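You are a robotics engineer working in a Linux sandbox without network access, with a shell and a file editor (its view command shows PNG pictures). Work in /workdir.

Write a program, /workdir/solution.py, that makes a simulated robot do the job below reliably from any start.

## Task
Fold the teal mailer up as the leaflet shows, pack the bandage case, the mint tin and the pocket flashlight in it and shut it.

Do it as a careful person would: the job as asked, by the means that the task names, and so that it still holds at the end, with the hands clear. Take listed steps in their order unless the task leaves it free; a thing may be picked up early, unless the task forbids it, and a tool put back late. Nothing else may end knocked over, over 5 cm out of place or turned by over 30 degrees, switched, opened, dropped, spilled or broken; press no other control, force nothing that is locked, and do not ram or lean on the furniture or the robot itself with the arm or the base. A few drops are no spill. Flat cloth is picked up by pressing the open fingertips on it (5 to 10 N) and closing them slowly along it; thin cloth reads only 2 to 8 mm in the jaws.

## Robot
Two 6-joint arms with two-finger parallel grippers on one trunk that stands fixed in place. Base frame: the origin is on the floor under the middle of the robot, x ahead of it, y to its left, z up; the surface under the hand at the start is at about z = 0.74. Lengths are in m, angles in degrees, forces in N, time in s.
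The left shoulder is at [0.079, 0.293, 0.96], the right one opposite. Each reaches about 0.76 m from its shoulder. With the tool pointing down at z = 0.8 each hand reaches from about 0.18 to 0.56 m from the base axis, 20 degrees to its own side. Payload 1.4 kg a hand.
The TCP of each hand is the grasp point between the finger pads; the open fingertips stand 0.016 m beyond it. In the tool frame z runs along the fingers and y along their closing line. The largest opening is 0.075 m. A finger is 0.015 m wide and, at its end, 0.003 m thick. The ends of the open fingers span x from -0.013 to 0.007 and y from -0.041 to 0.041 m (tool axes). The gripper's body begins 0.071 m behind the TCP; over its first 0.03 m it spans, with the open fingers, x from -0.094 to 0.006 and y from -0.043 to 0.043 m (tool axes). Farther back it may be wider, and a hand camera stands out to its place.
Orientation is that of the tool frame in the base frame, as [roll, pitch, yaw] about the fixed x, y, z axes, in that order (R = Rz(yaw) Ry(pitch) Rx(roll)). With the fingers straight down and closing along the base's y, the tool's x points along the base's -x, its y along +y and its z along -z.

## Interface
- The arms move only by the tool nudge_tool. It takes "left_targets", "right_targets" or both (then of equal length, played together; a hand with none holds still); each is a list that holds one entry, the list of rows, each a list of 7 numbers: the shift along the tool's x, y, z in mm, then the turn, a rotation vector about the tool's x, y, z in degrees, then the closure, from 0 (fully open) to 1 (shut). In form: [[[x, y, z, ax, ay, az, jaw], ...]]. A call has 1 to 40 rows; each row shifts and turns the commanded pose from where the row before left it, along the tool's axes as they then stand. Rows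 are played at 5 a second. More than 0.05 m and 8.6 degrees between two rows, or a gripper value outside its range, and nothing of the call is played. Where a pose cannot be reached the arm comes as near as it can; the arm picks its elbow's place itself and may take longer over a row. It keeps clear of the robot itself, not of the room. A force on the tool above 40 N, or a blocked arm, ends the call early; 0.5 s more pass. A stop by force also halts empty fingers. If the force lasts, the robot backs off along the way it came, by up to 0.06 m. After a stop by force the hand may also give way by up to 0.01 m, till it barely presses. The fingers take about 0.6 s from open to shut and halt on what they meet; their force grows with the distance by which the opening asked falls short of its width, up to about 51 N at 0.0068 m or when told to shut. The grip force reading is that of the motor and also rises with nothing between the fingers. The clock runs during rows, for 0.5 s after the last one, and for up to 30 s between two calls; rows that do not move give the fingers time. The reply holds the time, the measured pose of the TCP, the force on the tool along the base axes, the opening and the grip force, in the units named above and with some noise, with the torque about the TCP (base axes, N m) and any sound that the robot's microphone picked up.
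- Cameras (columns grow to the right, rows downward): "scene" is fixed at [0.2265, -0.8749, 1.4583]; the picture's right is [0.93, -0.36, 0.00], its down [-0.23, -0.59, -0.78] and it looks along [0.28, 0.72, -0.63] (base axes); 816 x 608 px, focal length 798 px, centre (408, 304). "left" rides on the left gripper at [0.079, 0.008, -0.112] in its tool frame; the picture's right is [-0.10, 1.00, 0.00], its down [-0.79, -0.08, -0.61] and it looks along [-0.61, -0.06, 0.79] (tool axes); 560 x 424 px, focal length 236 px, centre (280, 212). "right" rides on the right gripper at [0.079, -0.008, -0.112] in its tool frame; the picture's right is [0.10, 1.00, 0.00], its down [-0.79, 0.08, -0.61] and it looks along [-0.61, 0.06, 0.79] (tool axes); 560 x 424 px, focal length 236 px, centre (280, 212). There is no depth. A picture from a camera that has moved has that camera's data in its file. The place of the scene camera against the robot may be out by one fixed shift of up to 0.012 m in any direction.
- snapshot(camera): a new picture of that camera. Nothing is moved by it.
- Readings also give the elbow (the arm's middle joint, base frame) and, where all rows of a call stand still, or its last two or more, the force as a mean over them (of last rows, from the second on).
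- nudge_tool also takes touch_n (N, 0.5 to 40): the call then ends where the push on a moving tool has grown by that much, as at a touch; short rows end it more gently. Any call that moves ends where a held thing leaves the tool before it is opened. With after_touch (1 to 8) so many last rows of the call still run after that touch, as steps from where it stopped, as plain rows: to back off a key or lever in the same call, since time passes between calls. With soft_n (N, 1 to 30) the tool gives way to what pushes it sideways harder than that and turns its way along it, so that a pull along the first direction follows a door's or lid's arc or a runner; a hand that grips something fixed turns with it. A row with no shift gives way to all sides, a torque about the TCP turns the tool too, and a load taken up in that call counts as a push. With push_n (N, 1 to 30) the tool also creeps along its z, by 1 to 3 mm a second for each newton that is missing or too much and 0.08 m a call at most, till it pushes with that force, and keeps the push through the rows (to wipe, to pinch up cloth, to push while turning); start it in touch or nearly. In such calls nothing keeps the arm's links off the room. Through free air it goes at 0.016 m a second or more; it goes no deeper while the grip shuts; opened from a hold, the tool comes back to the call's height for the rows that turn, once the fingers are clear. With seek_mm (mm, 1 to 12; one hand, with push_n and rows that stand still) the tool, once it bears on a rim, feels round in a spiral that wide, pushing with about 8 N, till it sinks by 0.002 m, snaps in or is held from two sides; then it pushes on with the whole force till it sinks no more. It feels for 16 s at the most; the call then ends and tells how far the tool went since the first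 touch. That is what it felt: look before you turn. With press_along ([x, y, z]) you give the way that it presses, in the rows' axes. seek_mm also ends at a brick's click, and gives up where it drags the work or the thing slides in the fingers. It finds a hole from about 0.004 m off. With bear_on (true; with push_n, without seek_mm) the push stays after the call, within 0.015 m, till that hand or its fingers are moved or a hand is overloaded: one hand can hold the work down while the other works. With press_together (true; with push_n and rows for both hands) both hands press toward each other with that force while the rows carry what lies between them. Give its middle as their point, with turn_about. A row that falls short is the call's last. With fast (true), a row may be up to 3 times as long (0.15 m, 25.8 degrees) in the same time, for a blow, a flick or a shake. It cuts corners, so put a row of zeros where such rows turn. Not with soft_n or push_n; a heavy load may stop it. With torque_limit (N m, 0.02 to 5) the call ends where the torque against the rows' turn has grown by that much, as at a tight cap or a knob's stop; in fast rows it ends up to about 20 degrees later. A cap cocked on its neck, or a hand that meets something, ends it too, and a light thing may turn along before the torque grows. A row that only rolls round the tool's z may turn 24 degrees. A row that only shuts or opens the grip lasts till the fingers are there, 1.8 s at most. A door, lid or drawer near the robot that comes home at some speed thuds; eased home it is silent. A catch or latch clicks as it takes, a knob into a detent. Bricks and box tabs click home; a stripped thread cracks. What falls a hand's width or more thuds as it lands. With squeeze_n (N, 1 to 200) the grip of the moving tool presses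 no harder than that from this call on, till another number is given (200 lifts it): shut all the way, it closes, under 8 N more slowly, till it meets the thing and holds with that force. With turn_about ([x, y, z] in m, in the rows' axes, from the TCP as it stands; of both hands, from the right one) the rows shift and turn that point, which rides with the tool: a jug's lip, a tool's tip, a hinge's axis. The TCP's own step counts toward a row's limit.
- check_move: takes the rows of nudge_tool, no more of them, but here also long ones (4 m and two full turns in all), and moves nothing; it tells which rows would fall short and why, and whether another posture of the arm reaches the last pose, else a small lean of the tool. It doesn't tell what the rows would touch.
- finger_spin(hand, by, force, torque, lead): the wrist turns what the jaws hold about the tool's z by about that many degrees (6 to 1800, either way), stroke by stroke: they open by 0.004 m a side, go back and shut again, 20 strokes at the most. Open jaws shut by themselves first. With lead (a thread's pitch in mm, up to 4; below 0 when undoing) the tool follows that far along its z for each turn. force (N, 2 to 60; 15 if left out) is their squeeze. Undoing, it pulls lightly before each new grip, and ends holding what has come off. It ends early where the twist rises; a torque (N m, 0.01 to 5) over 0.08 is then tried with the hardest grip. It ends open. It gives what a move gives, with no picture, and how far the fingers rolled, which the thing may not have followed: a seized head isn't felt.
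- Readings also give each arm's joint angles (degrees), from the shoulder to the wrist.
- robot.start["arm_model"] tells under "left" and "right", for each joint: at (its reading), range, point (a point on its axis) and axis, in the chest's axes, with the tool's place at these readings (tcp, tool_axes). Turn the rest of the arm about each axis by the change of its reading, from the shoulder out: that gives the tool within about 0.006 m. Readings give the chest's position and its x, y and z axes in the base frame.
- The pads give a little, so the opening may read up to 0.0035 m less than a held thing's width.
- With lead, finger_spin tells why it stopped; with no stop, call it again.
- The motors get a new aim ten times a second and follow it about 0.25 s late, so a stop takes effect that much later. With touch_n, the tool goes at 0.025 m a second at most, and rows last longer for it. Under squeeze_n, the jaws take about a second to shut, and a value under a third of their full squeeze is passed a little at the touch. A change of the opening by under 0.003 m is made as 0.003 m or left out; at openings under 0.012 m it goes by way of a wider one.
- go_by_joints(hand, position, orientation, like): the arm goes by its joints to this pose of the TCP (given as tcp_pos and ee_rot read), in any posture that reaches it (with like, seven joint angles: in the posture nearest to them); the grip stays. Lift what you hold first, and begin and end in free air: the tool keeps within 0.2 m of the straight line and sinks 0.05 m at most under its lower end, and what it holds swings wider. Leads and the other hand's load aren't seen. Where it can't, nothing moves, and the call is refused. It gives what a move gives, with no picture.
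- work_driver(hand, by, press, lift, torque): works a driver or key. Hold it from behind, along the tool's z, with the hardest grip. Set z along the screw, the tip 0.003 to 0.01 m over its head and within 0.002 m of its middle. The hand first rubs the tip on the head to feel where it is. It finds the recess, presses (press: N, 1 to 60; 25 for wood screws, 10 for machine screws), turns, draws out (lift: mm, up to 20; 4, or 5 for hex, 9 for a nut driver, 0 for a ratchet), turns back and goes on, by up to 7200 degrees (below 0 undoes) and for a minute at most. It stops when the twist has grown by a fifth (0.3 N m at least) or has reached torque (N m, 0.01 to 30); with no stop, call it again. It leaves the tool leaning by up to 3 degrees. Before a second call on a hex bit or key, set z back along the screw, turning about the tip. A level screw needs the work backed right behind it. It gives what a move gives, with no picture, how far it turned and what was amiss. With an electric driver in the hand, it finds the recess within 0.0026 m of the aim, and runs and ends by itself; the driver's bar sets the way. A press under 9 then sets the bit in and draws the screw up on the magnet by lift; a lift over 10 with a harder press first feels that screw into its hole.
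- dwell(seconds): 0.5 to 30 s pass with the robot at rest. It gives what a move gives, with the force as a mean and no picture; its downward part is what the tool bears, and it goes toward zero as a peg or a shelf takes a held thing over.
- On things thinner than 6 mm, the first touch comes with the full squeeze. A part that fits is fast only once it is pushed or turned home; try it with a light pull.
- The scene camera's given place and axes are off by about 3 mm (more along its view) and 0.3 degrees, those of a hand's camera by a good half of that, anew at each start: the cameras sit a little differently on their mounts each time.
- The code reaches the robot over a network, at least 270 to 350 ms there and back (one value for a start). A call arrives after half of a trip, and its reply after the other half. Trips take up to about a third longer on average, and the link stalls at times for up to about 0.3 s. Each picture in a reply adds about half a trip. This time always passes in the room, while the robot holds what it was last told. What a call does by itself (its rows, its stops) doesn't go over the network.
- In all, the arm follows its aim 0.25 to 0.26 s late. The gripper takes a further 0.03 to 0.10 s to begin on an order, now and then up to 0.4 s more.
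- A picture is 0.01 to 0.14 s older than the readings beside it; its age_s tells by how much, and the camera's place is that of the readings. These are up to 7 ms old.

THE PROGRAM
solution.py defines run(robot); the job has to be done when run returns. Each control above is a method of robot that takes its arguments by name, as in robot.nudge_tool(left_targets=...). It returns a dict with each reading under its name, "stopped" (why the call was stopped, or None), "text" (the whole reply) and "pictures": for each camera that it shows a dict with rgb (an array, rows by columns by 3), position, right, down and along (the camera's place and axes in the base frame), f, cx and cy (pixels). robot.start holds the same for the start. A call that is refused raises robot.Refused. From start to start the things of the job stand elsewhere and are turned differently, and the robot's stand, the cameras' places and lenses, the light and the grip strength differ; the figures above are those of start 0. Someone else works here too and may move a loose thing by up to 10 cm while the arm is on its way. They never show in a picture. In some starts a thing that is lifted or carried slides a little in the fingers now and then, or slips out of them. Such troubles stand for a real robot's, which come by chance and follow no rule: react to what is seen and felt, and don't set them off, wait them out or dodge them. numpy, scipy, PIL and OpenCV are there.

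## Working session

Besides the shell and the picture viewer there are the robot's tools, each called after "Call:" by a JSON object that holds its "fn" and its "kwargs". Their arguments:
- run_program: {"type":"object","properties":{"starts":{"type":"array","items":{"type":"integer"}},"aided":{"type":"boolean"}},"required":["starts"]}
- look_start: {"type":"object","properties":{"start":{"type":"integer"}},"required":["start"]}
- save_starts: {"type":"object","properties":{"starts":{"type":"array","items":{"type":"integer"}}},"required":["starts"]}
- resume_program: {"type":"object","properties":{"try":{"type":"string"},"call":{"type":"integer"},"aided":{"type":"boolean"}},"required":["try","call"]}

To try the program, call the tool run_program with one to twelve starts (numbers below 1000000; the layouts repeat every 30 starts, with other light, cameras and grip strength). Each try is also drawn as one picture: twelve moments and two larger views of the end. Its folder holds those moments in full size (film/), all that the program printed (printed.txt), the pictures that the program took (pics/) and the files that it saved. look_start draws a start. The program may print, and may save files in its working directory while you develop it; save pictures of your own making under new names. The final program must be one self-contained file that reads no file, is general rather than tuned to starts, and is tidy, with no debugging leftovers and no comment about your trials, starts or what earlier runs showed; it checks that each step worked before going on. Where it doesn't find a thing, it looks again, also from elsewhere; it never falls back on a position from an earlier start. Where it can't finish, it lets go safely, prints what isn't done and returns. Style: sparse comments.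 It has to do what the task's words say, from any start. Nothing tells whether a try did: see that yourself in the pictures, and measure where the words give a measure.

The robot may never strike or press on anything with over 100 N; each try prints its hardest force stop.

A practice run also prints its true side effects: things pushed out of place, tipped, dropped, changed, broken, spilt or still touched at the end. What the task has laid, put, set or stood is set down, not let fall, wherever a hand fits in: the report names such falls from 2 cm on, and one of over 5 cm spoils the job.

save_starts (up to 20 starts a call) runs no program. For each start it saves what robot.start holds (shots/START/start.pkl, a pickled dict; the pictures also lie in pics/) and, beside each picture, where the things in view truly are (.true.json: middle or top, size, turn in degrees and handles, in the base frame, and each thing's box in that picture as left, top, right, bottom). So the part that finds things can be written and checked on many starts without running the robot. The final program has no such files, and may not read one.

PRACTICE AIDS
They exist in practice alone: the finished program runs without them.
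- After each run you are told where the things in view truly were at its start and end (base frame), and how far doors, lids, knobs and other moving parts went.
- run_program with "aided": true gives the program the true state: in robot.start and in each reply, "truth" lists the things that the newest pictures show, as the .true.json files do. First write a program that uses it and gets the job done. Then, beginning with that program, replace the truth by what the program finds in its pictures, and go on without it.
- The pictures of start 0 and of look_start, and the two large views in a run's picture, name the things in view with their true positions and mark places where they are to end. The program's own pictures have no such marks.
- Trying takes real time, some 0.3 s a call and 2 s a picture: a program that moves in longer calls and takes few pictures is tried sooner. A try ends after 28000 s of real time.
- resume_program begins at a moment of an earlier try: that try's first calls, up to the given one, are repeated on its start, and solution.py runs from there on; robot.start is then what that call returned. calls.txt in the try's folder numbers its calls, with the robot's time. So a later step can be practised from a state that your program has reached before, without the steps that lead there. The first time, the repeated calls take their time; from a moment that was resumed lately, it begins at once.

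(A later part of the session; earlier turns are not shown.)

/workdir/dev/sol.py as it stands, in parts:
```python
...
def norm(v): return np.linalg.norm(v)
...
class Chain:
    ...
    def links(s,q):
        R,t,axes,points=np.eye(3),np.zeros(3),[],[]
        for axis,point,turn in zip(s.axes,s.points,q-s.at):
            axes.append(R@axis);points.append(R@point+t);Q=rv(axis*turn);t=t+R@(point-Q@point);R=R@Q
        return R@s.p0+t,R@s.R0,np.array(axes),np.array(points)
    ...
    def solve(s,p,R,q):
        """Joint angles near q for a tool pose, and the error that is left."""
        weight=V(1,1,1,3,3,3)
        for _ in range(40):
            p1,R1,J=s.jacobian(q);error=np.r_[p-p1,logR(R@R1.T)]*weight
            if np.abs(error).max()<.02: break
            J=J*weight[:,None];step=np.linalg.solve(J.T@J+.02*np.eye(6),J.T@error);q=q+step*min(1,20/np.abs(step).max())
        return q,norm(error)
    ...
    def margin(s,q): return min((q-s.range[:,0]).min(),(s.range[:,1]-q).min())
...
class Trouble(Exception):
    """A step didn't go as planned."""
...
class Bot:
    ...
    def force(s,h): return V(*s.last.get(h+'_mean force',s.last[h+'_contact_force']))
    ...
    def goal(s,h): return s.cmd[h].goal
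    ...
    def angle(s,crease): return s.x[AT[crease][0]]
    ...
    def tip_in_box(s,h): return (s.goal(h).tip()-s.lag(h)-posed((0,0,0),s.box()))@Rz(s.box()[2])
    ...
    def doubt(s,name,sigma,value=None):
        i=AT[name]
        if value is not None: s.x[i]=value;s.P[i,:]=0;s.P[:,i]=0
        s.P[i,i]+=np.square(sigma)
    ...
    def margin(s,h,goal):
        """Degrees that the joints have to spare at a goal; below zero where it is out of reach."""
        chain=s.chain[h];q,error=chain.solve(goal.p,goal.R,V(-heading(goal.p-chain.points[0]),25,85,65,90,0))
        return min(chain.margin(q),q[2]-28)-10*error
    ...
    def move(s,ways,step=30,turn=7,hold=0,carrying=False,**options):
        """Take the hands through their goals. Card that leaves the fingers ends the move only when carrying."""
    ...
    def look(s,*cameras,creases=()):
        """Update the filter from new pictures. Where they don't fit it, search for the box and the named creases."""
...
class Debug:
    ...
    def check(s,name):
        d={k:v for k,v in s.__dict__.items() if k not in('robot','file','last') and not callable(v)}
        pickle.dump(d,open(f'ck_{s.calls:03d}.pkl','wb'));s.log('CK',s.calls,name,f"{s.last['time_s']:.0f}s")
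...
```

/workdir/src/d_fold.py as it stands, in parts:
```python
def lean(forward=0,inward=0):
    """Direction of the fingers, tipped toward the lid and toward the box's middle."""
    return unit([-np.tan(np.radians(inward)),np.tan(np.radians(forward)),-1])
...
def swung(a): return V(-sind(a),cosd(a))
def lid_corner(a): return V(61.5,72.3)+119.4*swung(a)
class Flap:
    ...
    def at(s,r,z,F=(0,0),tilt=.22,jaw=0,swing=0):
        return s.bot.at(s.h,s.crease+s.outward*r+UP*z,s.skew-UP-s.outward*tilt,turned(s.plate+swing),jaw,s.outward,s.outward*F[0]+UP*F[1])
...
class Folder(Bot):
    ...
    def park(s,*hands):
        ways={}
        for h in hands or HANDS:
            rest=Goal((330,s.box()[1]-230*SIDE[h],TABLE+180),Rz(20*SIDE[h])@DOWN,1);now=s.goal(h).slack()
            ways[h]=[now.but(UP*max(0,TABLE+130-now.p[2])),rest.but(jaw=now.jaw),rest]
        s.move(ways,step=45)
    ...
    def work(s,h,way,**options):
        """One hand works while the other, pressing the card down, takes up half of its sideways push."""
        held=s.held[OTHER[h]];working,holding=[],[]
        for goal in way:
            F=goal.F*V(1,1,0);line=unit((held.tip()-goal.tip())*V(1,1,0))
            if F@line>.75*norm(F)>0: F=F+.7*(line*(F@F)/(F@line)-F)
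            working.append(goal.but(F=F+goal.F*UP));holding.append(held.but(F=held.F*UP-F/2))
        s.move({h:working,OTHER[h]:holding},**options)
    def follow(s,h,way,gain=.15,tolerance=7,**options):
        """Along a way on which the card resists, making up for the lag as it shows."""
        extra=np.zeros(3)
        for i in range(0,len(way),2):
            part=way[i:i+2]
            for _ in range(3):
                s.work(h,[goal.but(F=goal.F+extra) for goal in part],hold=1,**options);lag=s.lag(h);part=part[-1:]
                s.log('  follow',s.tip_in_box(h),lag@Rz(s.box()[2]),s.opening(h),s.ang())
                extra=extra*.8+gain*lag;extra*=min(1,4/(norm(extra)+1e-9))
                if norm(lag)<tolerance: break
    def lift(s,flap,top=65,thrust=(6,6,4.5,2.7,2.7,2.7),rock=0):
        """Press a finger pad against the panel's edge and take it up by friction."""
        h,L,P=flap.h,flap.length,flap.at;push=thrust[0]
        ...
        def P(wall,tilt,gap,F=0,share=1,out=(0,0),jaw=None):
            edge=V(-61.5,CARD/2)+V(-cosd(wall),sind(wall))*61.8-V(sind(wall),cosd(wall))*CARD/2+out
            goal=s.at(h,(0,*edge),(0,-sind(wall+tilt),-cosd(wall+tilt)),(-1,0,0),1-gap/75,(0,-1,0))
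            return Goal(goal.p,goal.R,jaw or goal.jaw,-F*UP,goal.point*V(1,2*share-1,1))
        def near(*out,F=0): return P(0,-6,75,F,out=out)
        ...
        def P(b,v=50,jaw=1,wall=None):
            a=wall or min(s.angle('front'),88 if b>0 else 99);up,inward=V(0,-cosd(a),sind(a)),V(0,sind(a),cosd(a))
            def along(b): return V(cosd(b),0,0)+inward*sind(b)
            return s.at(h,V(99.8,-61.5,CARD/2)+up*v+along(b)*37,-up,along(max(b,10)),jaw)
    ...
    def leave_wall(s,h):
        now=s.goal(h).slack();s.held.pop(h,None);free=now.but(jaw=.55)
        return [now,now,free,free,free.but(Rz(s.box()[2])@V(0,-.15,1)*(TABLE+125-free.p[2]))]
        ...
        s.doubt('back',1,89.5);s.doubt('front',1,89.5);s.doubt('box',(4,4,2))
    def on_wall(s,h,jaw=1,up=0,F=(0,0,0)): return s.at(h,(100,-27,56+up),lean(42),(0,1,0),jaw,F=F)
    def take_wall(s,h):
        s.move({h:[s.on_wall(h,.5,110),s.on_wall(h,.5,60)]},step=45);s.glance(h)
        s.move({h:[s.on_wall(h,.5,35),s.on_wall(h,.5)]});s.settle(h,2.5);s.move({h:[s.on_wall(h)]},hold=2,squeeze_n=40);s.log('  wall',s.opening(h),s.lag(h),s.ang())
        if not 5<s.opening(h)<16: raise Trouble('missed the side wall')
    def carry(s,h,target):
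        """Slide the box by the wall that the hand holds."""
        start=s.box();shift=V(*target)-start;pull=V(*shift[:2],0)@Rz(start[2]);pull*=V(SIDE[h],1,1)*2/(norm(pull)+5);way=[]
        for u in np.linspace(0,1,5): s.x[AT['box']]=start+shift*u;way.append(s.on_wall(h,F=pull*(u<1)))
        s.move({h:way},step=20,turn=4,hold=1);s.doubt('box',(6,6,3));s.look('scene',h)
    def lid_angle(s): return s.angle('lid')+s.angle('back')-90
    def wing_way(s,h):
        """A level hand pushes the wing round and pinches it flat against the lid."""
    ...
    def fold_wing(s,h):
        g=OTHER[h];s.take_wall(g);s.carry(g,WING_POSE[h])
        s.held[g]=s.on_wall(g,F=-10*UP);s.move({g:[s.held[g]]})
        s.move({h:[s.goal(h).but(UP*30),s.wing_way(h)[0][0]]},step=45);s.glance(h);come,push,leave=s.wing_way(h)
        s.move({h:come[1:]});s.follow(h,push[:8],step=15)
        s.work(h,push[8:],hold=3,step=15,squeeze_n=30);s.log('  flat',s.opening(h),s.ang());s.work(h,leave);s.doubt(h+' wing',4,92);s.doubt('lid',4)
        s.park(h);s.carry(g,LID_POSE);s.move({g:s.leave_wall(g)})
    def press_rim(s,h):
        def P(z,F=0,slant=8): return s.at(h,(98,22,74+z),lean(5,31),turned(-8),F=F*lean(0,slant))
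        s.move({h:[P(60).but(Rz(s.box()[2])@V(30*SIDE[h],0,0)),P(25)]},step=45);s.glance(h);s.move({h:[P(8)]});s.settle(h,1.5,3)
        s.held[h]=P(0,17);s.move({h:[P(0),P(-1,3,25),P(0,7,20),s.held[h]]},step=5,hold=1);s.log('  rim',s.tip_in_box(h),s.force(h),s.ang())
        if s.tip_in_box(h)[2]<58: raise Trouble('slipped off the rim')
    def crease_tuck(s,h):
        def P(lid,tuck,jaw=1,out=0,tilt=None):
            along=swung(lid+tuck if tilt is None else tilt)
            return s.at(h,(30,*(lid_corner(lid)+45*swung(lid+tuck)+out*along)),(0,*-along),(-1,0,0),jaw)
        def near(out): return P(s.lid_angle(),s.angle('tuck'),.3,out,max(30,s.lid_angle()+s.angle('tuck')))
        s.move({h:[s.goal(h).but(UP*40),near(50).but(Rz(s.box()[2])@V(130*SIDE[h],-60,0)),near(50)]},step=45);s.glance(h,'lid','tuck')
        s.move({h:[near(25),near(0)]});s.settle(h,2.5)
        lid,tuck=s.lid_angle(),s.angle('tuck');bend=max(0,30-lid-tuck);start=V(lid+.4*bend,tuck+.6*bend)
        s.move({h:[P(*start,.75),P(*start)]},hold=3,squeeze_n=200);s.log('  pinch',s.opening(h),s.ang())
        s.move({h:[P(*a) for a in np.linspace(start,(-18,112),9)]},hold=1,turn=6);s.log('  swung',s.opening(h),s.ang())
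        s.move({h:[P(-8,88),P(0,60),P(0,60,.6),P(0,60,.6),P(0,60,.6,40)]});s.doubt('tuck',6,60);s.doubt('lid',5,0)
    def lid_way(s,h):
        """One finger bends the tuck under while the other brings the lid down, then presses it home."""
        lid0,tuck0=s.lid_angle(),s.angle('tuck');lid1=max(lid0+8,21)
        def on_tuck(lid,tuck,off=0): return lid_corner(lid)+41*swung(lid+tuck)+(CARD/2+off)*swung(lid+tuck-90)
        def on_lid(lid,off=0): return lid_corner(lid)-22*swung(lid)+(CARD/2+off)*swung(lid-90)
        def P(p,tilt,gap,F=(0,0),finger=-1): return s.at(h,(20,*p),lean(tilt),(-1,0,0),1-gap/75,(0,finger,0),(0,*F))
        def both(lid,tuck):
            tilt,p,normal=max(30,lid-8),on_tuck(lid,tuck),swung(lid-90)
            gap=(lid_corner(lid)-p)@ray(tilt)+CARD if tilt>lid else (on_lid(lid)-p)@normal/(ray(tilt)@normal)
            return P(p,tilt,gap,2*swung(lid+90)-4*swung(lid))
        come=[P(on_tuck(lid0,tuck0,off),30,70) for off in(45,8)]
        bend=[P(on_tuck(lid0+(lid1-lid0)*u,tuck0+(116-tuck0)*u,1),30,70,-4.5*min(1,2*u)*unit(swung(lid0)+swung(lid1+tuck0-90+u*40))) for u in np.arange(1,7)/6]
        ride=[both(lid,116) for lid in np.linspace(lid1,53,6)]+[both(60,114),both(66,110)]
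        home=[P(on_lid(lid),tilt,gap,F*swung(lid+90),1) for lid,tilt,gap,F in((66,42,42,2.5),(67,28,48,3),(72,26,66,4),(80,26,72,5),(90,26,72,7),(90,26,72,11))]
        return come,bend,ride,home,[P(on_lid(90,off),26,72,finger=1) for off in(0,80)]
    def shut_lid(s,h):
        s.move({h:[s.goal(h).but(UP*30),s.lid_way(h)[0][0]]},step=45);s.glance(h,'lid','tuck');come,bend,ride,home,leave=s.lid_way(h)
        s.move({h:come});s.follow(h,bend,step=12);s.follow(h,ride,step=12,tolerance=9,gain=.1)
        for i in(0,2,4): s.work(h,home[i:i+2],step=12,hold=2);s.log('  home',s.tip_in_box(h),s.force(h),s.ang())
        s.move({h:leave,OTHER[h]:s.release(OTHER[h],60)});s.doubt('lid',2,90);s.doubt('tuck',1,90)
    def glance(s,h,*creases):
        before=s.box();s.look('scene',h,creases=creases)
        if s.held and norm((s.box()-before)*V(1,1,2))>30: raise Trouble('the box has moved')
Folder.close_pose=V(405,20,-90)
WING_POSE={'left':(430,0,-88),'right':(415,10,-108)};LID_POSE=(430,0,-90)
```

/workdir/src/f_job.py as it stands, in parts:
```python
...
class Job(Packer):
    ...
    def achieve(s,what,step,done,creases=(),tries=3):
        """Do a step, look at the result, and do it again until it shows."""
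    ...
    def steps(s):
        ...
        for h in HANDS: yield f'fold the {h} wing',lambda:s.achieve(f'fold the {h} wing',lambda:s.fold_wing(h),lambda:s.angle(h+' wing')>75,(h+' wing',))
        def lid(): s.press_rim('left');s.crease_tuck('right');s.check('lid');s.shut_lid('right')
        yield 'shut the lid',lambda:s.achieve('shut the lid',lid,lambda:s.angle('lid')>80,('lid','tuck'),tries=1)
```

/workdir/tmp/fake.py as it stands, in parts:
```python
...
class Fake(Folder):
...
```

View /workdir/runs/081_start31/film.png

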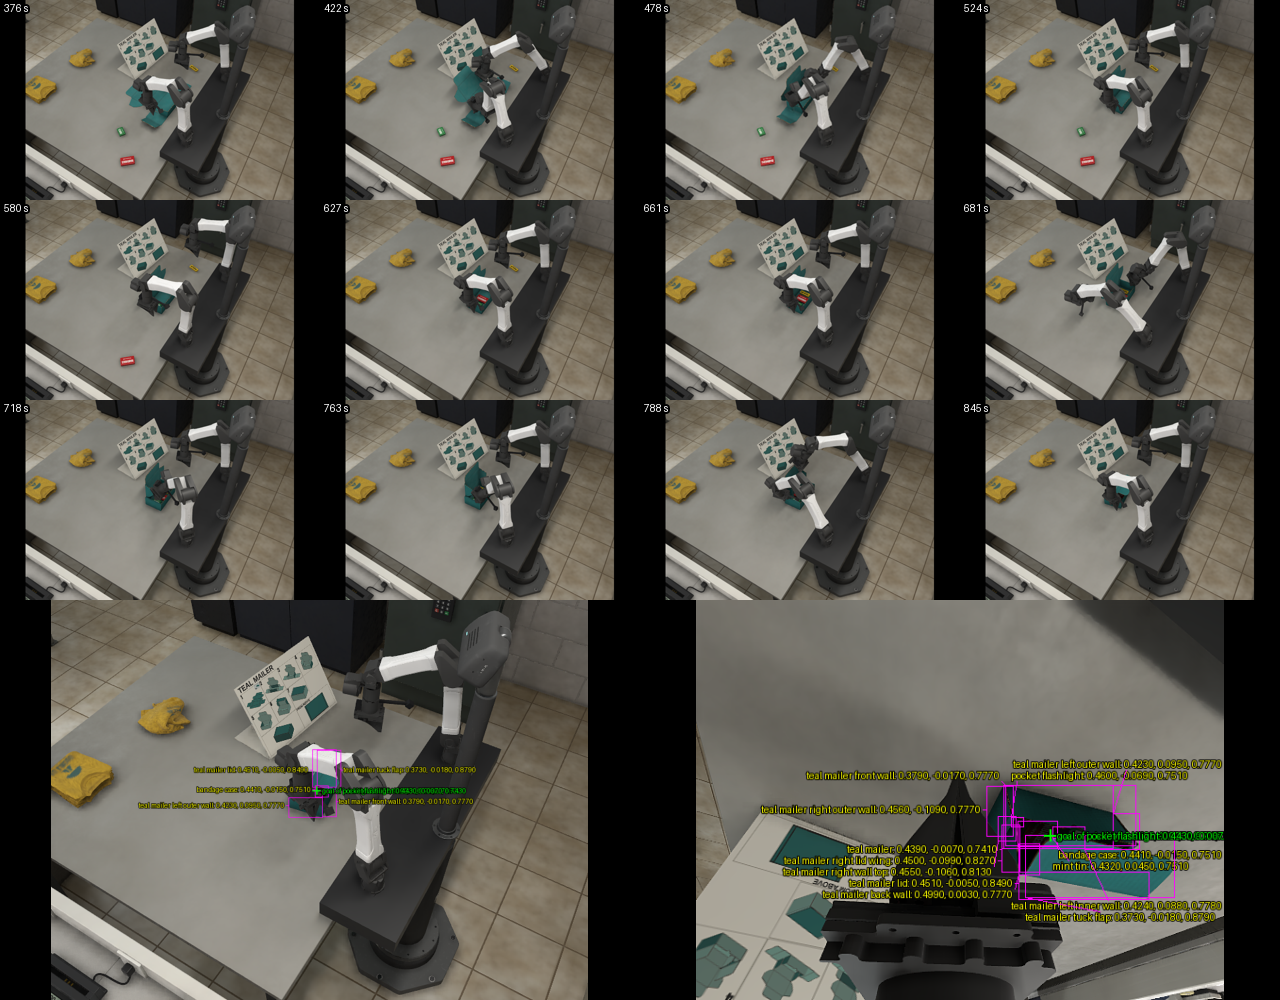

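```bash
cd /workdir; ls runs/060_start31/pics | head -20; ls runs/081_start31/pics | wc -l; python3 - <<'E'
import cv2,glob
f=sorted(glob.glob('/workdir/runs/060_start31/pics/*right.png'))[:3];print(f)
ims=[cv2.resize(cv2.imread(x),None,fx=2,fy=2,interpolation=cv2.INTER_CUBIC) for x in f]
cv2.imwrite('/workdir/tmp/a.png',ims[-1])
E
```

```text
000_left.json
000_left.png
000_right.json
000_right.png
000_scene.json
000_scene.png
002_scene.json
002_scene.png
003_left.json
003_left.png
004_right.json
004_right.png
007_scene.json
007_scene.png
008_right.json
008_right.png
010_scene.json
010_scene.png
011_left.json
011_left.png
140
['/workdir/runs/060_start31/pics/000_right.png', '/workdir/runs/060_start31/pics/004_right.png', '/workdir/runs/060_start31/pics/008_right.png']
```

View /workdir/tmp/a.png

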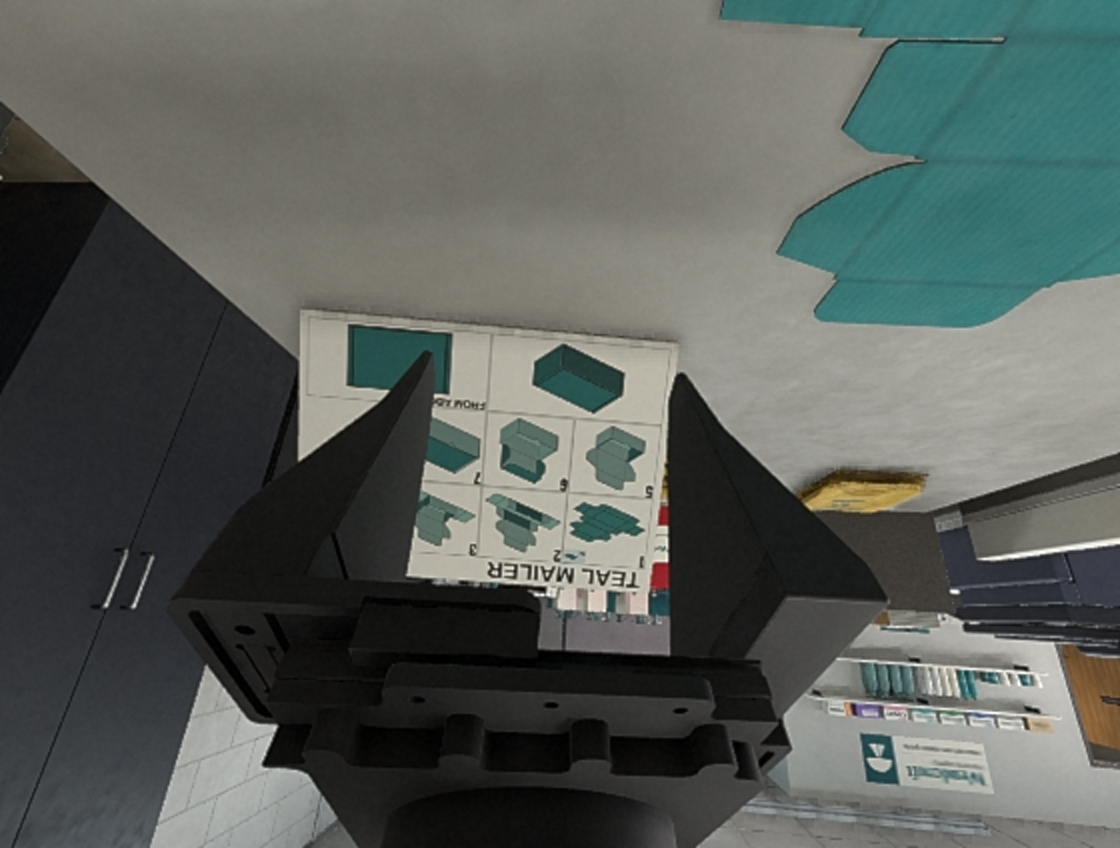

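```bash
cd /workdir; cat tmp/fake.py; cat tmp/t6.py | head -40; python3 - <<'E'
import pickle
d=pickle.load(open('/workdir/shots/0/start.pkl','rb'))
print(d['arm_model']['right']['range'])
E
```

```text
import pickle,sys
for f in('a_geo','b_vis','c_bot','d_fold'): exec(open(f'/workdir/src/{f}.py').read())
class Rb: start=pickle.load(open('/workdir/shots/0/start.pkl','rb'))
class Fake(Folder):
    rec=None;stage=''
    def log(s,*a): pass
    ang=check=log_limit=log
    def look(s,*a,**k): pass
    def move(s,ways,step=30,turn=7,hold=0,**k):
        for h,p in s.plan(ways,step,turn).items():
            s.cmd[h]=p[-1];s.rec+=[(s.stage,h,c) for c in p[1:]]
        s.clicks=2
    def true(s,h): return (s.goal(h).p,s.goal(h).R) if h in s.cmd else Folder.true(s,h)
    def opening(s,h): return 9
def record(pose):
    s=Fake(Rb);s.rec=[];s.x[AT['box']]=pose;s.park();s.rec=[]
    def go(n,f,*a): s.stage=n;f(*a);s.park()
    go('front',s.fold_front)
    for h in HANDS: go('fear'+h[0],s.fold_front_ear,h)
    for h in HANDS: go('bear'+h[0],s.fold_back_ear,h)
    for h in HANDS: go('curl'+h[0],s.curl_side,h)
    go('sides',s.close_sides)
    return s
def handpts(jaw):
    F=[(x,(1-jaw)*37.5+t,z) for x,z,t in((6,16,2.5),(-4,16,2.5),(-25,-8,6),(6,-8,6),(-50,-30,13),(6,-30,13),(-94,-52,21),(6,-60,24))];F=np.array(F)
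    return np.vstack([F,F*[1,-1,1],grid((-94,6),(-43,43),(-95,-71)),grid((-80,-10),(-32,32),(-200,-140)),grid((76,100),(-18,18),(-133,-109))])
exec(open('/workdir/tmp/fake.py').read())
np.set_printoptions(suppress=True,linewidth=200)
def cp(s,h,c): return Goal(c.pose[0],c.pose[1],c.goal.jaw)
for pose in((355,25,-91),(375,0,-90),(385,0,-90),(370,70,-90)):
    s=Fake(Rb);s.rec=[];s.x[AT['box']]=pose;s.park();s.rec=[]
    for n,v in(('front',80),('left front ear',88),('right front ear',88),('left back ear',94),('right back ear',94),('left top',20),('right top',20),('left inner',10),('right inner',10)): s.x[AT[n]]=v
    def go(n,f,*a): s.stage=n;f(*a)
    go('t1',s.take_ear,'left',-7);go('s1',s.swing_back,'left',-7,50,76);go('t2',s.take_ear,'right',45);go('l1',s.leave_ear,'left');go('s2',s.swing_back,'right',45,94,94)
    go('t3',s.take_ear,'left',50);go('l2',s.leave_ear,'right');s.held['left']=s.on_ear('left',85,50,76,F=-9*UP);go('hold',s.move,{'left':[s.held['left']]});go('roll',s.roll_side,'right');s.force=lambda h:V(0,0,22);go('seat',s.seat,'right');go('l3',s.leave_ear,'left');go('rollL',s.roll_side,'left');go('seatL',s.seat,'left')
    out={}
    for st,h,c in s.rec:
        P=handpts(c.goal.jaw)@c.pose[1].T+c.pose[0];m=np.minimum(np.maximum(P[:,0]-158,P[:,2]-860),P[:,0]-120);i=m.argmin()
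        if m[i]<out.get(st,(999,))[0]: out[st]=(round(m[i]),P[i].round(),round(s.chain[h].margin(c.q)))
    print(pose,{k:v for k,v in out.items() if v[0]<45})
[[-148.0, 173.0], [-88.0, 118.0], [0.0, 0.0], [2.0, 175.0], [-88.0, 88.0], [2.0, 178.0], [-118.0, 118.0]]
```

```bash
cd /workdir; cat > tmp/t7.py <<'E'
exec(open('/workdir/tmp/fake.py').read())
np.set_printoptions(suppress=True,linewidth=200)
s=Fake(Rb);s.rec=[];h='right'
def on_tuck(lid,tuck,off=0): return lid_corner(lid)+41*swung(lid+tuck)+(CARD/2+off)*swung(lid+tuck-90)
for pose in((400,0,-90),(430,0,-90),(460,0,-90),(430,60,-90),(430,0,-105),(430,0,-75)):
    s.x[AT['box']]=pose;print(pose)
    for lid,tuck in((2,54),(15,112),(35,116),(62,114)):
        print('  ',lid,tuck,[round(s.margin(h,s.at(h,(20,*on_tuck(lid,tuck)),lean(t),(-1,0,0),.4,(0,-1,0)))) for t in(0,10,20,30,45)])
E
python3 tmp/t7.py
```

```text
(400, 0, -90)
   2 54 [-261, -17, 16, 31, 52]
   15 112 [0, 17, 31, 43, 52]
   35 116 [14, 27, 38, 49, 51]
   62 114 [26, 38, 48, 59, 50]
(430, 0, -90)
   2 54 [-413, -171, 10, 29, 52]
   15 112 [-110, 12, 28, 42, 54]
   35 116 [7, 23, 36, 49, 53]
   62 114 [22, 35, 47, 59, 51]
(460, 0, -90)
   2 54 [-627, -328, -61, 23, 50]
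   15 112 [-283, -10, 24, 40, 56]
   35 116 [-35, 18, 34, 48, 54]
   62 114 [15, 31, 45, 58, 53]
(430, 60, -90)
   2 54 [-670, -451, -252, 0, 37]
   15 112 [-422, -169, 9, 31, 52]
   35 116 [-202, 4, 26, 40, 51]
   62 114 [2, 24, 37, 49, 49]
(430, 0, -105)
   2 54 [-415, -211, -8, 17, 36]
   15 112 [-111, 6, 20, 31, 46]
   35 116 [5, 18, 28, 37, 46]
   62 114 [19, 29, 38, 45, 45]
(430, 0, -75)
   2 54 [-445, -122, 17, 37, 52]
   15 112 [-91, 16, 34, 50, 54]
   35 116 [9, 27, 43, 57, 56]
   62 114 [24, 39, 54, 59, 50]
```

```bash
cd /workdir; python3 - <<'E'
p='/workdir/src/d_fold.py';t=open(p).read()
def rep(a,b):
    global t
    assert t.count(a)==1,a
    t=t.replace(a,b)
rep("lid1=max(lid0+8,21)","lid1=lid0+11")
rep("tilt,p,normal=max(30,lid-8),","tilt,p,normal=np.interp(lid,(15,66),(17,46)),")
rep("come=[P(on_tuck(lid0,tuck0,off),30,70) for off in(45,8)]","come=[P(on_tuck(lid0,tuck0,off),30,75) for off in(45,8)]")
rep("tuck0+(116-tuck0)*u,1),30,70,","tuck0+(116-tuck0)*u,1),30-13*u,75,")
rep("for u in np.arange(1,7)/6]\n        ride=[both(lid,116) for lid in np.linspace(lid1,53,6)]+[both(60,114),both(66,110)]","for u in np.arange(1,7)/6]\n        ride=[both(lid,117) for lid in np.linspace(lid1,53,8)]+[both(60,115),both(66,110)]")
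rep("((66,42,42,2.5),","((66,40,42,2.5),")
open(p,'w').write(t)
E
PRE='s.press_rim=s.crease_tuck=lambda h:None' tmp/rs 081 467 'shut the lid'
```

```text
(no output)
```

Call:
{"fn": "resume_program", "kwargs": {"try": "081_start31", "call": 467, "aided": true}}

```text
start 31: the program ran to its end; ended at 845 s after 28 calls; force stops 1, the hardest at 40 N; side effects: none; picture: runs/082_start31/film.png
truly, at the start (base frame, m): teal mailer middle [0.314, 0.168, 0.741], turned -92.0 degrees; bandage case middle [0.294, 0.521, 0.748], turned -12.0 degrees; teal mailer inside top [0.318, 0.167, 0.743], turned -92.0 degrees; mint tin middle [0.484, 0.387, 0.748], turned -33.0 degrees; pocket flashlight middle [0.208, -0.18, 0.748], turned 30.0 degrees; teal mailer right outer wall middle [0.308, 0.029, 0.741], turned to 0.0 degrees (shut 90.0, open 0.0); teal mailer right wall top middle [0.306, -0.01, 0.741], turned to 0.0 degrees (shut 90.0, open 0.0); teal mailer right front ear middle [0.213, 0.044, 0.741], turned to -0.0 degrees (shut 90.0, open 0.0); teal mailer left front ear middle [0.224, 0.299, 0.741], turned to -0.0 degrees (shut 90.0, open 0.0); teal mailer right inner wall middle [0.305, -0.048, 0.741], turned to 0.0 degrees (shut 90.0, open 0.0); teal mailer left wall top middle [0.322, 0.345, 0.741], turned to 0.0 degrees (shut 90.0, open 0.0); teal mailer left inner wall middle [0.323, 0.383, 0.741], turned to 0.0 degrees (shut 90.0, open 0.0); teal mailer left outer wall middle [0.32, 0.306, 0.741], turned to 0.0 degrees (shut 90.0, open 0.0); teal mailer right back ear middle [0.404, 0.036, 0.741], turned to 0.0 degrees (shut 90.0, open 0.0); teal mailer front wall middle [0.217, 0.172, 0.741], turned to 0.0 degrees (shut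 90.0, open 0.0); teal mailer left back ear middle [0.415, 0.291, 0.741], turned to 0.0 degrees (shut 90.0, open 0.0)
truly, at the end (base frame, m): teal mailer middle [0.375, 0.012, 0.742], turned -116.0 degrees; bandage case middle [0.369, -0.006, 0.751], turned -22.0 degrees; teal mailer inside top [0.378, 0.011, 0.743], turned -116.0 degrees; mint tin middle [0.396, 0.058, 0.751], turned -24.0 degrees; pocket flashlight middle [0.352, -0.065, 0.751], turned -27.0 degrees; teal mailer right lid wing middle [0.358, -0.082, 0.868], turned to 89.4 degrees (shut 90.0, open 0.0); teal mailer left wall top middle [0.418, 0.103, 0.812], turned to 94.8 degrees (shut 90.0, open 0.0); teal mailer left lid wing middle [0.438, 0.084, 0.868], turned to 90.8 degrees (shut 90.0, open 0.0); teal mailer left front ear middle [0.387, 0.117, 0.776], turned to 89.6 degrees (shut 90.0, open 0.0); teal mailer right wall top middle [0.331, -0.078, 0.813], turned to 88.6 degrees (shut 90.0, open 0.0); teal mailer left outer wall middle [0.419, 0.106, 0.777], turned to 89.6 degrees (shut 90.0, open 0.0); teal mailer right outer wall middle [0.33, -0.081, 0.777], turned to 89.6 degrees (shut 90.0, open 0.0); teal mailer left inner wall middle [0.416, 0.099, 0.777], turned to 84.6 degrees (shut 90.0, open 0.0); teal mailer right inner wall middle [0.333, -0.075, 0.778], turned to 90.8 degrees (shut 90.0, open 0.0); teal mailer tuck flap middle [0.385, 0.007, 0.93], turned to 83.1 degrees (shut 90.0, open 0.0); teal mailer front wall middle [0.319, 0.039, 0.777], turned to 89.5 degrees (shut 90.0, open 0.0)
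truly, parts that move: teal mailer right outer wall turns from 90 (shut) to 0 (open) degrees: 0 at the start, 0 to 90.4 on the way, 89.6 at the end; teal mailer right wall top turns from 90 (shut) to 0 (open) degrees: 0 at the start, -0.3 to 90.4 on the way, 88.6 at the end; teal mailer right front ear turns from 90 (shut) to 0 (open) degrees: -0 at the start, -0 to 90.6 on the way, 89.5 at the end; teal mailer left front ear turns from 90 (shut) to 0 (open) degrees: -0 at the start, -0 to 90.2 on the way, 89.6 at the end; teal mailer right inner wall turns from 90 (shut) to 0 (open) degrees: 0 at the start, 0 to 127 on the way, 90.8 at the end; teal mailer left wall top turns from 90 (shut) to 0 (open) degrees: 0 at the start, 0 to 95.7 on the way, 94.8 at the end; teal mailer left inner wall turns from 90 (shut) to 0 (open) degrees: 0 at the start, 0 to 132.4 on the way, 84.6 at the end; teal mailer left outer wall turns from 90 (shut) to 0 (open) degrees: 0 at the start, 0 to 90.4 on the way, 89.6 at the end
```

```bash
cd /workdir; tmp/lg ''
```

```text
== shut the lid 467 cpu1
CK 467 shut the lid 802s
CK 467 lid 802s
  scan tuck 60.0 75 0.45357132
  searched 0.0203 0.0204 (432,-2,-89)
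look 470 glance 2.0% (437,-5,-90) tuck=56 | T-19,+5,+1 BW=89 L=-0 TF=56
  follow (21,9,197) (-1,3,4) 74.5 | T-19,+5,+1 LLW=93 L=6 TF=75
  follow (23,4,180) (-3,1,3) 74.5 | T-19,+5,+1 TF=93
  follow (22,6,170) (-2,-3,-5) 74.5 | T-19,+5,+1 TF=106
  follow (21,2,160) (-1,-7,-2) 39.5 | T-19,+5,+1 LIW=87 LWT=92 L=11 TF=119
  follow (20,0,157) (0,-21,-14) 39.9 | T-20,+5,-0 LIW=84 LWT=95 TF=124
  follow (20,-2,156) (-0,-19,-13) 39.9 | T-21,+6,-0
  follow (20,-2,155) (-0,-19,-13) 39.9 | T-21,+6,-0
  follow (20,-6,152) (0,-27,-27) 40.3 | T-23,+6,-1 L=15 TF=127
  follow (20,-6,152) (0,-27,-27) 40.3 | T-23,+6,-1
  follow (20,-6,152) (0,-27,-27) 40.3 | T-23,+6,-1
  follow (19,-6,148) (1,-36,-44) 40.5 | T-24,+6,-1 TF=133
  follow (19,-6,148) (1,-36,-44) 40.5 | T-24,+6,-1
  follow (19,-6,148) (1,-36,-44) 40.5 | T-24,+6,-1
  follow (18,-9,140) (2,-42,-60) 45.0 | T-24,+6,-1 LLW=96 L=19 TF=137
  follow (17,-9,140) (3,-43,-60) 45.2 | T-24,+6,-1
  follow (17,-9,140) (3,-43,-60) 45.2 | T-24,+6,-1
  home (21,14,175) (3,-3,12) | T-25,+6,-2
  home (18,18,165) (6,-3,18) | T-25,+6,-2
  home (19,18,159) (2,-5,27) | T-25,+6,-2
  scan lid 90.0 20 15.190075
  scan tuck 90.0 70 1.0011444
  searched 0.505 0.00458 (389,12,-116)
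look 495 achieve 0.5% (389,12,-116) lid=11 tuck=73 | T-14,+0,-0 LLW=91 TF=83
CK 495 GAVE UP 843s
could not shut the lid | T-14,+0,-0
```

```bash
cd /workdir
python3 - <<'E'
p='/workdir/src/d_fold.py';t=open(p).read()
def rep(a,b):
    global t
    assert t.count(a)==1,a
    t=t.replace(a,b)
def cut(a,b): return t[t.index(a):t.index(b)]
rep("""        held=s.held[OTHER[h]];working""","""        if OTHER[h] not in s.held: return s.move({h:way},**options)
        held=s.held[OTHER[h]];working""")
rep("""                if norm(lag)<tolerance: break
""","""                if norm(lag)<tolerance: break
            if norm(lag)>22: raise Trouble('the card is stuck')
""")
rep("(100,-27,56+up),lean(42)","(100,-30,57+up),lean(46)")
rep("""        g=OTHER[h];s.take_wall(g);s.carry(g,WING_POSE[h])
        s.held[g]=s.on_wall(g,F=-10*UP);s.move({g:[s.held[g]]})
""","""        g=OTHER[h];s.take_wall(g);s.carry(g,WING_POSE[h])
""")
rep("""s.doubt('box',(6,6,3));s.look('scene',h)
""","""s.doubt('box',(6,6,3));s.look('scene',h)
        s.held[h]=s.on_wall(h,F=-10*UP);s.move({h:[s.held[h]]})
""")
rep("s.park(h);s.carry(g,LID_POSE);s.move({g:s.leave_wall(g)})","s.park(h);s.move({g:s.leave_wall(g)})")
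rep(cut("    def press_rim","    def crease_tuck"),"")
rep("return s.at(h,(30,*(lid_corner","return s.at(h,(55,*(lid_corner")
rep("""        s.move({h:[s.goal(h).but(UP*40),near(50)""","""        s.take_wall(OTHER[h]);s.carry(OTHER[h],LID_POSE)
        s.move({h:[s.goal(h).but(UP*40),near(50)""")
rep("V(lid+.4*bend,tuck+.6*bend)","V(lid+.2*bend,tuck+.8*bend)")
rep("s.doubt('tuck',6,60);s.doubt('lid',5,0)","s.doubt('tuck',6,56);s.doubt('lid',5,0)\n        s.park(h);s.move({OTHER[h]:s.leave_wall(OTHER[h])})")
rep(cut("    def lid_way","    def glance"),'''    def lid_way(s,h):
        """One finger bends the tuck under while the other brings the lid down, then presses it home."""
        lid0,tuck0=s.lid_angle(),s.angle('tuck');lid1=lid0+11
        def on_tuck(lid,tuck,off=0): return lid_corner(lid)+44*swung(lid+tuck)+(CARD/2+off)*swung(lid+tuck-90)
        def on_lid(lid,off=0): return lid_corner(lid)-22*swung(lid)+(CARD/2+off)*swung(lid-90)
        def P(p,tilt,gap,F=(0,0),finger=-1): return s.at(h,(20,*p),lean(tilt),(-1,0,0),1-gap/75,(0,finger,0),(0,*F))
        def both(lid,tuck):
            tilt,p,normal=np.interp(lid,(15,66),(17,46)),on_tuck(lid,tuck),swung(lid-90)
            gap=(lid_corner(lid)-p)@ray(tilt)+CARD if tilt>lid else (on_lid(lid)-p)@normal/(ray(tilt)@normal)
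            return P(p,tilt,gap,(.3,np.interp(lid,(20,60),(-5,-3))))
        come=[P(on_tuck(lid0,tuck0,off),30,75) for off in(45,8)]
        bend=[P(on_tuck(lid0+11*u,tuck0+(116-tuck0)*u),30-13*u,75,-5.3*min(1,1.3*u)*swung(lid0+11*u)) for u in np.arange(1,7)/6]
        ride=[both(*angles) for angles in zip(np.linspace(lid1,53,8),(118,124,130,132,128,122,118,116))]+[both(59,115),both(64,112)]
        home=[P(on_lid(lid),tilt,gap,F*swung(lid+90),1) for lid,tilt,gap,F in((65,40,44,2.5),(67,28,50,3),(72,26,66,4),(80,26,72,5),(90,26,72,7),(90,26,72,11))]
        return come,bend,ride,home,[P(on_lid(90,off),26,72,finger=1) for off in(0,80)]
    def shut_lid(s,h):
        above=s.lid_way(h)[0][0];s.move({h:[above.but(Rz(s.box()[2])@V(150*SIDE[h],-40,0)),above]},step=45);s.glance(h,'lid','tuck');come,bend,ride,home,leave=s.lid_way(h)
        s.move({h:come});s.follow(h,bend,step=12);s.follow(h,ride,step=12,tolerance=9,gain=.1)
        for i in(0,2,4): s.work(h,home[i:i+2],step=12,hold=2);s.log('  home',s.tip_in_box(h),s.force(h),s.ang())
        s.move({h:leave});s.doubt('lid',2,90);s.doubt('tuck',1,90);s.doubt('box',(5,5,3))
''')
rep("LID_POSE=(430,0,-90)","LID_POSE=(415,0,-88)")
open(p,'w').write(t)
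p='/workdir/src/f_job.py';t=open(p).read()
rep("""        def lid(): s.press_rim('left');s.crease_tuck('right');s.check('lid');s.shut_lid('right')
        yield 'shut the lid',lambda:s.achieve('shut the lid',lid,""","""        yield 'fold the tuck',lambda:s.achieve('fold the tuck',lambda:s.crease_tuck('right'),lambda:s.angle('tuck')>40,('lid','tuck'))
        yield 'shut the lid',lambda:s.achieve('shut the lid',lambda:s.shut_lid('right'),""")
open(p,'w').write(t)
E
tmp/rs 081 450 'fold the tuck'
```

```text
(no output)
```

Call:
{"fn": "resume_program", "kwargs": {"try": "081_start31", "call": 450, "aided": true}}

```text
start 31: the program ran to its end; ended at 854 s after 54 calls; force stops 0; side effects: welcome box flap is still touched; picture: runs/083_start31/film.png
truly, at the start (base frame, m): teal mailer middle [0.314, 0.168, 0.741], turned -92.0 degrees; bandage case middle [0.294, 0.521, 0.748], turned -12.0 degrees; teal mailer inside top [0.318, 0.167, 0.743], turned -92.0 degrees; mint tin middle [0.484, 0.387, 0.748], turned -33.0 degrees; pocket flashlight middle [0.208, -0.18, 0.748], turned 30.0 degrees; teal mailer right outer wall middle [0.308, 0.029, 0.741], turned to 0.0 degrees (shut 90.0, open 0.0); teal mailer right wall top middle [0.306, -0.01, 0.741], turned to 0.0 degrees (shut 90.0, open 0.0); teal mailer right front ear middle [0.213, 0.044, 0.741], turned to -0.0 degrees (shut 90.0, open 0.0); teal mailer left front ear middle [0.224, 0.299, 0.741], turned to -0.0 degrees (shut 90.0, open 0.0); teal mailer right inner wall middle [0.305, -0.048, 0.741], turned to 0.0 degrees (shut 90.0, open 0.0); teal mailer left wall top middle [0.322, 0.345, 0.741], turned to 0.0 degrees (shut 90.0, open 0.0); teal mailer left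 inner wall middle [0.323, 0.383, 0.741], turned to 0.0 degrees (shut 90.0, open 0.0); teal mailer left outer wall middle [0.32, 0.306, 0.741], turned to 0.0 degrees (shut 90.0, open 0.0); teal mailer right back ear middle [0.404, 0.036, 0.741], turned to 0.0 degrees (shut 90.0, open 0.0); teal mailer front wall middle [0.217, 0.172, 0.741], turned to 0.0 degrees (shut 90.0, open 0.0); teal mailer left back ear middle [0.415, 0.291, 0.741], turned to 0.0 degrees (shut 90.0, open 0.0)
truly, at the end (base frame, m): teal mailer middle [0.399, -0.002, 0.741], turned -88.0 degrees; bandage case middle [0.405, -0.012, 0.751], turned 3.0 degrees; teal mailer inside top [0.403, -0.002, 0.743], turned -88.0 degrees; mint tin middle [0.401, 0.051, 0.751], turned 1.0 degrees; pocket flashlight middle [0.422, -0.057, 0.751], turned 4.0 degrees; teal mailer left front ear middle [0.361, 0.097, 0.776], turned to 89.5 degrees (shut 90.0, open 0.0); teal mailer left wall top middle [0.395, 0.098, 0.813], turned to 85.3 degrees (shut 90.0, open 0.0); teal mailer left inner wall middle [0.395, 0.095, 0.778], turned to 94.1 degrees (shut 90.0, open 0.0); teal mailer left outer wall middle [0.395, 0.102, 0.777], turned to 89.6 degrees (shut 90.0, open 0.0); teal mailer tuck flap middle [0.435, 0.0, 0.957], turned to 36.6 degrees (shut 90.0, open 0.0); teal mailer left lid wing middle [0.428, 0.091, 0.872], turned to 91.9 degrees (shut 90.0, open 0.0); teal mailer right lid wing middle [0.435, -0.092, 0.872], turned to 90.1 degrees (shut 90.0, open 0.0); teal mailer front wall middle [0.337, -0.004, 0.777], turned to 89.4 degrees (shut 90.0, open 0.0); teal mailer lid middle [0.458, 0.001, 0.872], turned to 2.7 degrees (shut 90.0, open 0.0); teal mailer back wall middle [0.46, 0.001, 0.777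], turned to 89.9 degrees (shut 90.0, open 0.0); teal mailer right wall top middle [0.403, -0.102, 0.813], turned to 89.2 degrees (shut 90.0, open 0.0)
truly, parts that move: teal mailer right outer wall turns from 90 (shut) to 0 (open) degrees: 0 at the start, 0 to 90.4 on the way, 89.6 at the end; teal mailer right wall top turns from 90 (shut) to 0 (open) degrees: 0 at the start, -0.3 to 90.6 on the way, 89.2 at the end; teal mailer right front ear turns from 90 (shut) to 0 (open) degrees: -0 at the start, -0 to 90.6 on the way, 89.5 at the end; teal mailer left front ear turns from 90 (shut) to 0 (open) degrees: -0 at the start, -0 to 90.2 on the way, 89.5 at the end; teal mailer right inner wall turns from 90 (shut) to 0 (open) degrees: 0 at the start, 0 to 127 on the way, 90.1 at the end; teal mailer left wall top turns from 90 (shut) to 0 (open) degrees: 0 at the start, 0 to 90.7 on the way, 85.3 at the end; teal mailer left inner wall turns from 90 (shut) to 0 (open) degrees: 0 at the start, 0 to 132.4 on the way, 94.1 at the end; teal mailer left outer wall turns from 90 (shut) to 0 (open) degrees: 0 at the start, 0 to 90.4 on the way, 89.6 at the end
```

```bash
cd /workdir; tmp/lg ''
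```

```text
== fold the tuck 450 cpu1
CK 450 fold the tuck 771s
look 453 glance 0.1% (437,-5,-90)  | T-22,+1,-0
  wall 8.9 (1,-3,1) | T-22,-0,-0
look 460 carry 0.0% (411,-1,-88)  | T-15,+1,+0
EXTRA 461 left hand out of reach, approached as far as the arm can row 3 (row 3: the arm would meet the robot's body; short by 0.005 m and 1.0 degrees)
TROUBLE a pose is out of reach | T-17,+2,+0
EXTRA 463 left hand out of reach, approached as far as the arm can row 1 (row 1: the arm would meet the robot's body; short by 0.015 m and 1.0 degrees)
  searched 0.121 0.0 (394,11,-85)
look 469 achieve 0.0% (394,11,-85)  | T-14,-0,-0
CK 469 fold the tuck 797s
look 472 glance 0.2% (394,11,-85)  | T-14,+0,-0
EXTRA 473 left hand out of reach, approached as far as the arm can row 1 (row 1: the arm would meet the robot's body; short by 0.015 m and 0.0 degrees)
TROUBLE a pose is out of reach | T-14,+0,-0
look 481 achieve 0.0% (394,11,-85)  | T-14,+0,-0
CK 481 fold the tuck 816s
look 484 glance 0.1% (394,11,-85)  | T-14,+0,-0
  wall 8.9 (1,-2,2) | T-15,+1,-0
look 491 carry 0.0% (414,-2,-88)  | T-15,+1,+0
  searched 0.0195 0.019 (413,-1,-89)
look 495 glance 1.9% (414,-2,-88)  | T-15,+1,+0
  pinch 2.1 | T-14,+1,+0 L=7 TF=22
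STOP 500 row 10 (left hand): the arm was blocked; the commanded pose is n
EXTRA 500 the left forearm leant on something, up to 29 N 
TROUBLE stopped in row 10 (left hand): the arm was blocked | T-15,-0,+0 L=-1 TF=57
EXTRA 502 left hand out of reach, approached as far as the arm can row 1 (row 1: the arm would meet the other arm; short by 0.014 m and 0.0 degrees)
EXTRA 504 left hand out of reach, approached as far as the arm can row 1 (row 1: the arm would meet the other arm; short by 0.04 m and 1.0 degrees)
CK 504 GAVE UP 854s
a pose is out of reach | T-15,-0,+0 L=3 TF=37
```

```bash
cd /workdir; cat > tmp/t7.py <<'E'
exec(open('/workdir/tmp/fake.py').read())
np.set_printoptions(suppress=True,linewidth=200)
s=Fake(Rb);s.rec=[];h='right'
def P(lid,tuck,X=30):
    along=swung(lid+tuck);return s.at(h,(X,*(lid_corner(lid)+45*along)),(0,*-along),(-1,0,0),1)
for pose in((400,0,-90),(430,0,-90),(460,0,-90),(430,60,-90),(430,0,-105),(430,0,-75),(430,0,-60)):
    s.x[AT['box']]=pose;print(pose)
    for X in(0,50):
        q=V(0,25,85,65,90,0);out=[]
        for t in(30,45,60,75,90,100,110,120):
            g=P(0,t,X);q,e=s.chain[h].solve(g.p,g.R,q);out.append(round(s.chain[h].margin(q)-10*e))
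        print('  ',X,out,q.round(),s.chain[h].links(q)[3][3:5].round().tolist())
E
python3 tmp/t7.py
```

```text
(400, 0, -90)
   0 [27, 51, 40, 29, 11, -19, -38, -48] [  59.   80.   97. -136.  138. -130.] [[240.0, 2.0, 763.0], [250.0, 19.0, 844.0]]
   50 [34, 55, 43, 33, 4, -25, -44, -55] [  55.   78.  110. -143.  135. -126.] [[235.0, -49.0, 765.0], [249.0, -29.0, 846.0]]
(430, 0, -90)
   0 [25, 51, 42, 33, 14, -14, -32, -42] [  56.   81.   94. -130.  136. -126.] [[266.0, 1.0, 765.0], [279.0, 21.0, 846.0]]
   50 [33, 57, 45, 36, 7, -20, -38, -49] [  51.   78.  106. -137.  133. -122.] [[261.0, -48.0, 768.0], [278.0, -27.0, 847.0]]
(460, 0, -90)
   0 [20, 51, 45, 36, 16, -9, -26, -36] [  52.   81.   89. -124.  133. -123.] [[292.0, 1.0, 767.0], [308.0, 22.0, 847.0]]
   50 [31, 58, 48, 39, 10, -15, -32, -42] [  48.   78.  102. -130.  130. -119.] [[287.0, -48.0, 770.0], [307.0, -25.0, 848.0]]
(430, 60, -90)
   0 [-77, 40, 39, 29, 23, -6, -23, -32] [  60.   87.   75. -120.  138. -131.] [[270.0, 62.0, 762.0], [280.0, 78.0, 844.0]]
   50 [22, 50, 42, 32, 15, -12, -31, -41] [  56.   81.   91. -128.  136. -127.] [[266.0, 11.0, 765.0], [279.0, 30.0, 845.0]]
(430, 0, -105)
   0 [9, 34, 33, 20, 13, -20, -38, -45] [  56.   88.   73. -133.  145. -146.] [[291.0, 48.0, 753.0], [292.0, 49.0, 837.0]]
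   50 [23, 43, 34, 21, 13, -27, -46, -54] [  54.   83.   91. -142.  144. -143.] [[275.0, -2.0, 755.0], [278.0, 2.0, 839.0]]
(430, 0, -75)
   0 [34, 55, 50, 40, 7, -15, -31, -42] [  53.   76.  107. -130.  123. -112.] [[252.0, -40.0, 774.0], [274.0, -11.0, 850.0]]
   50 [39, 50, 45, 38, 2, -20, -36, -46] [  47.   75.  115. -134.  117. -107.] [[259.0, -86.0, 776.0], [286.0, -57.0, 851.0]]
(430, 0, -60)
   0 [40, 41, 38, 34, 2, -19, -34, -43] [  50.   74.  115. -131.  107. -100.] [[250.0, -78.0, 779.0], [277.0, -45.0, 852.0]]
   50 [36, 35, 34, 31, -1, -21, -36, -45] [  42.   74.  119. -133.  100.  -96.] [[268.0, -115.0, 781.0], [301.0, -86.0, 852.0]]
```

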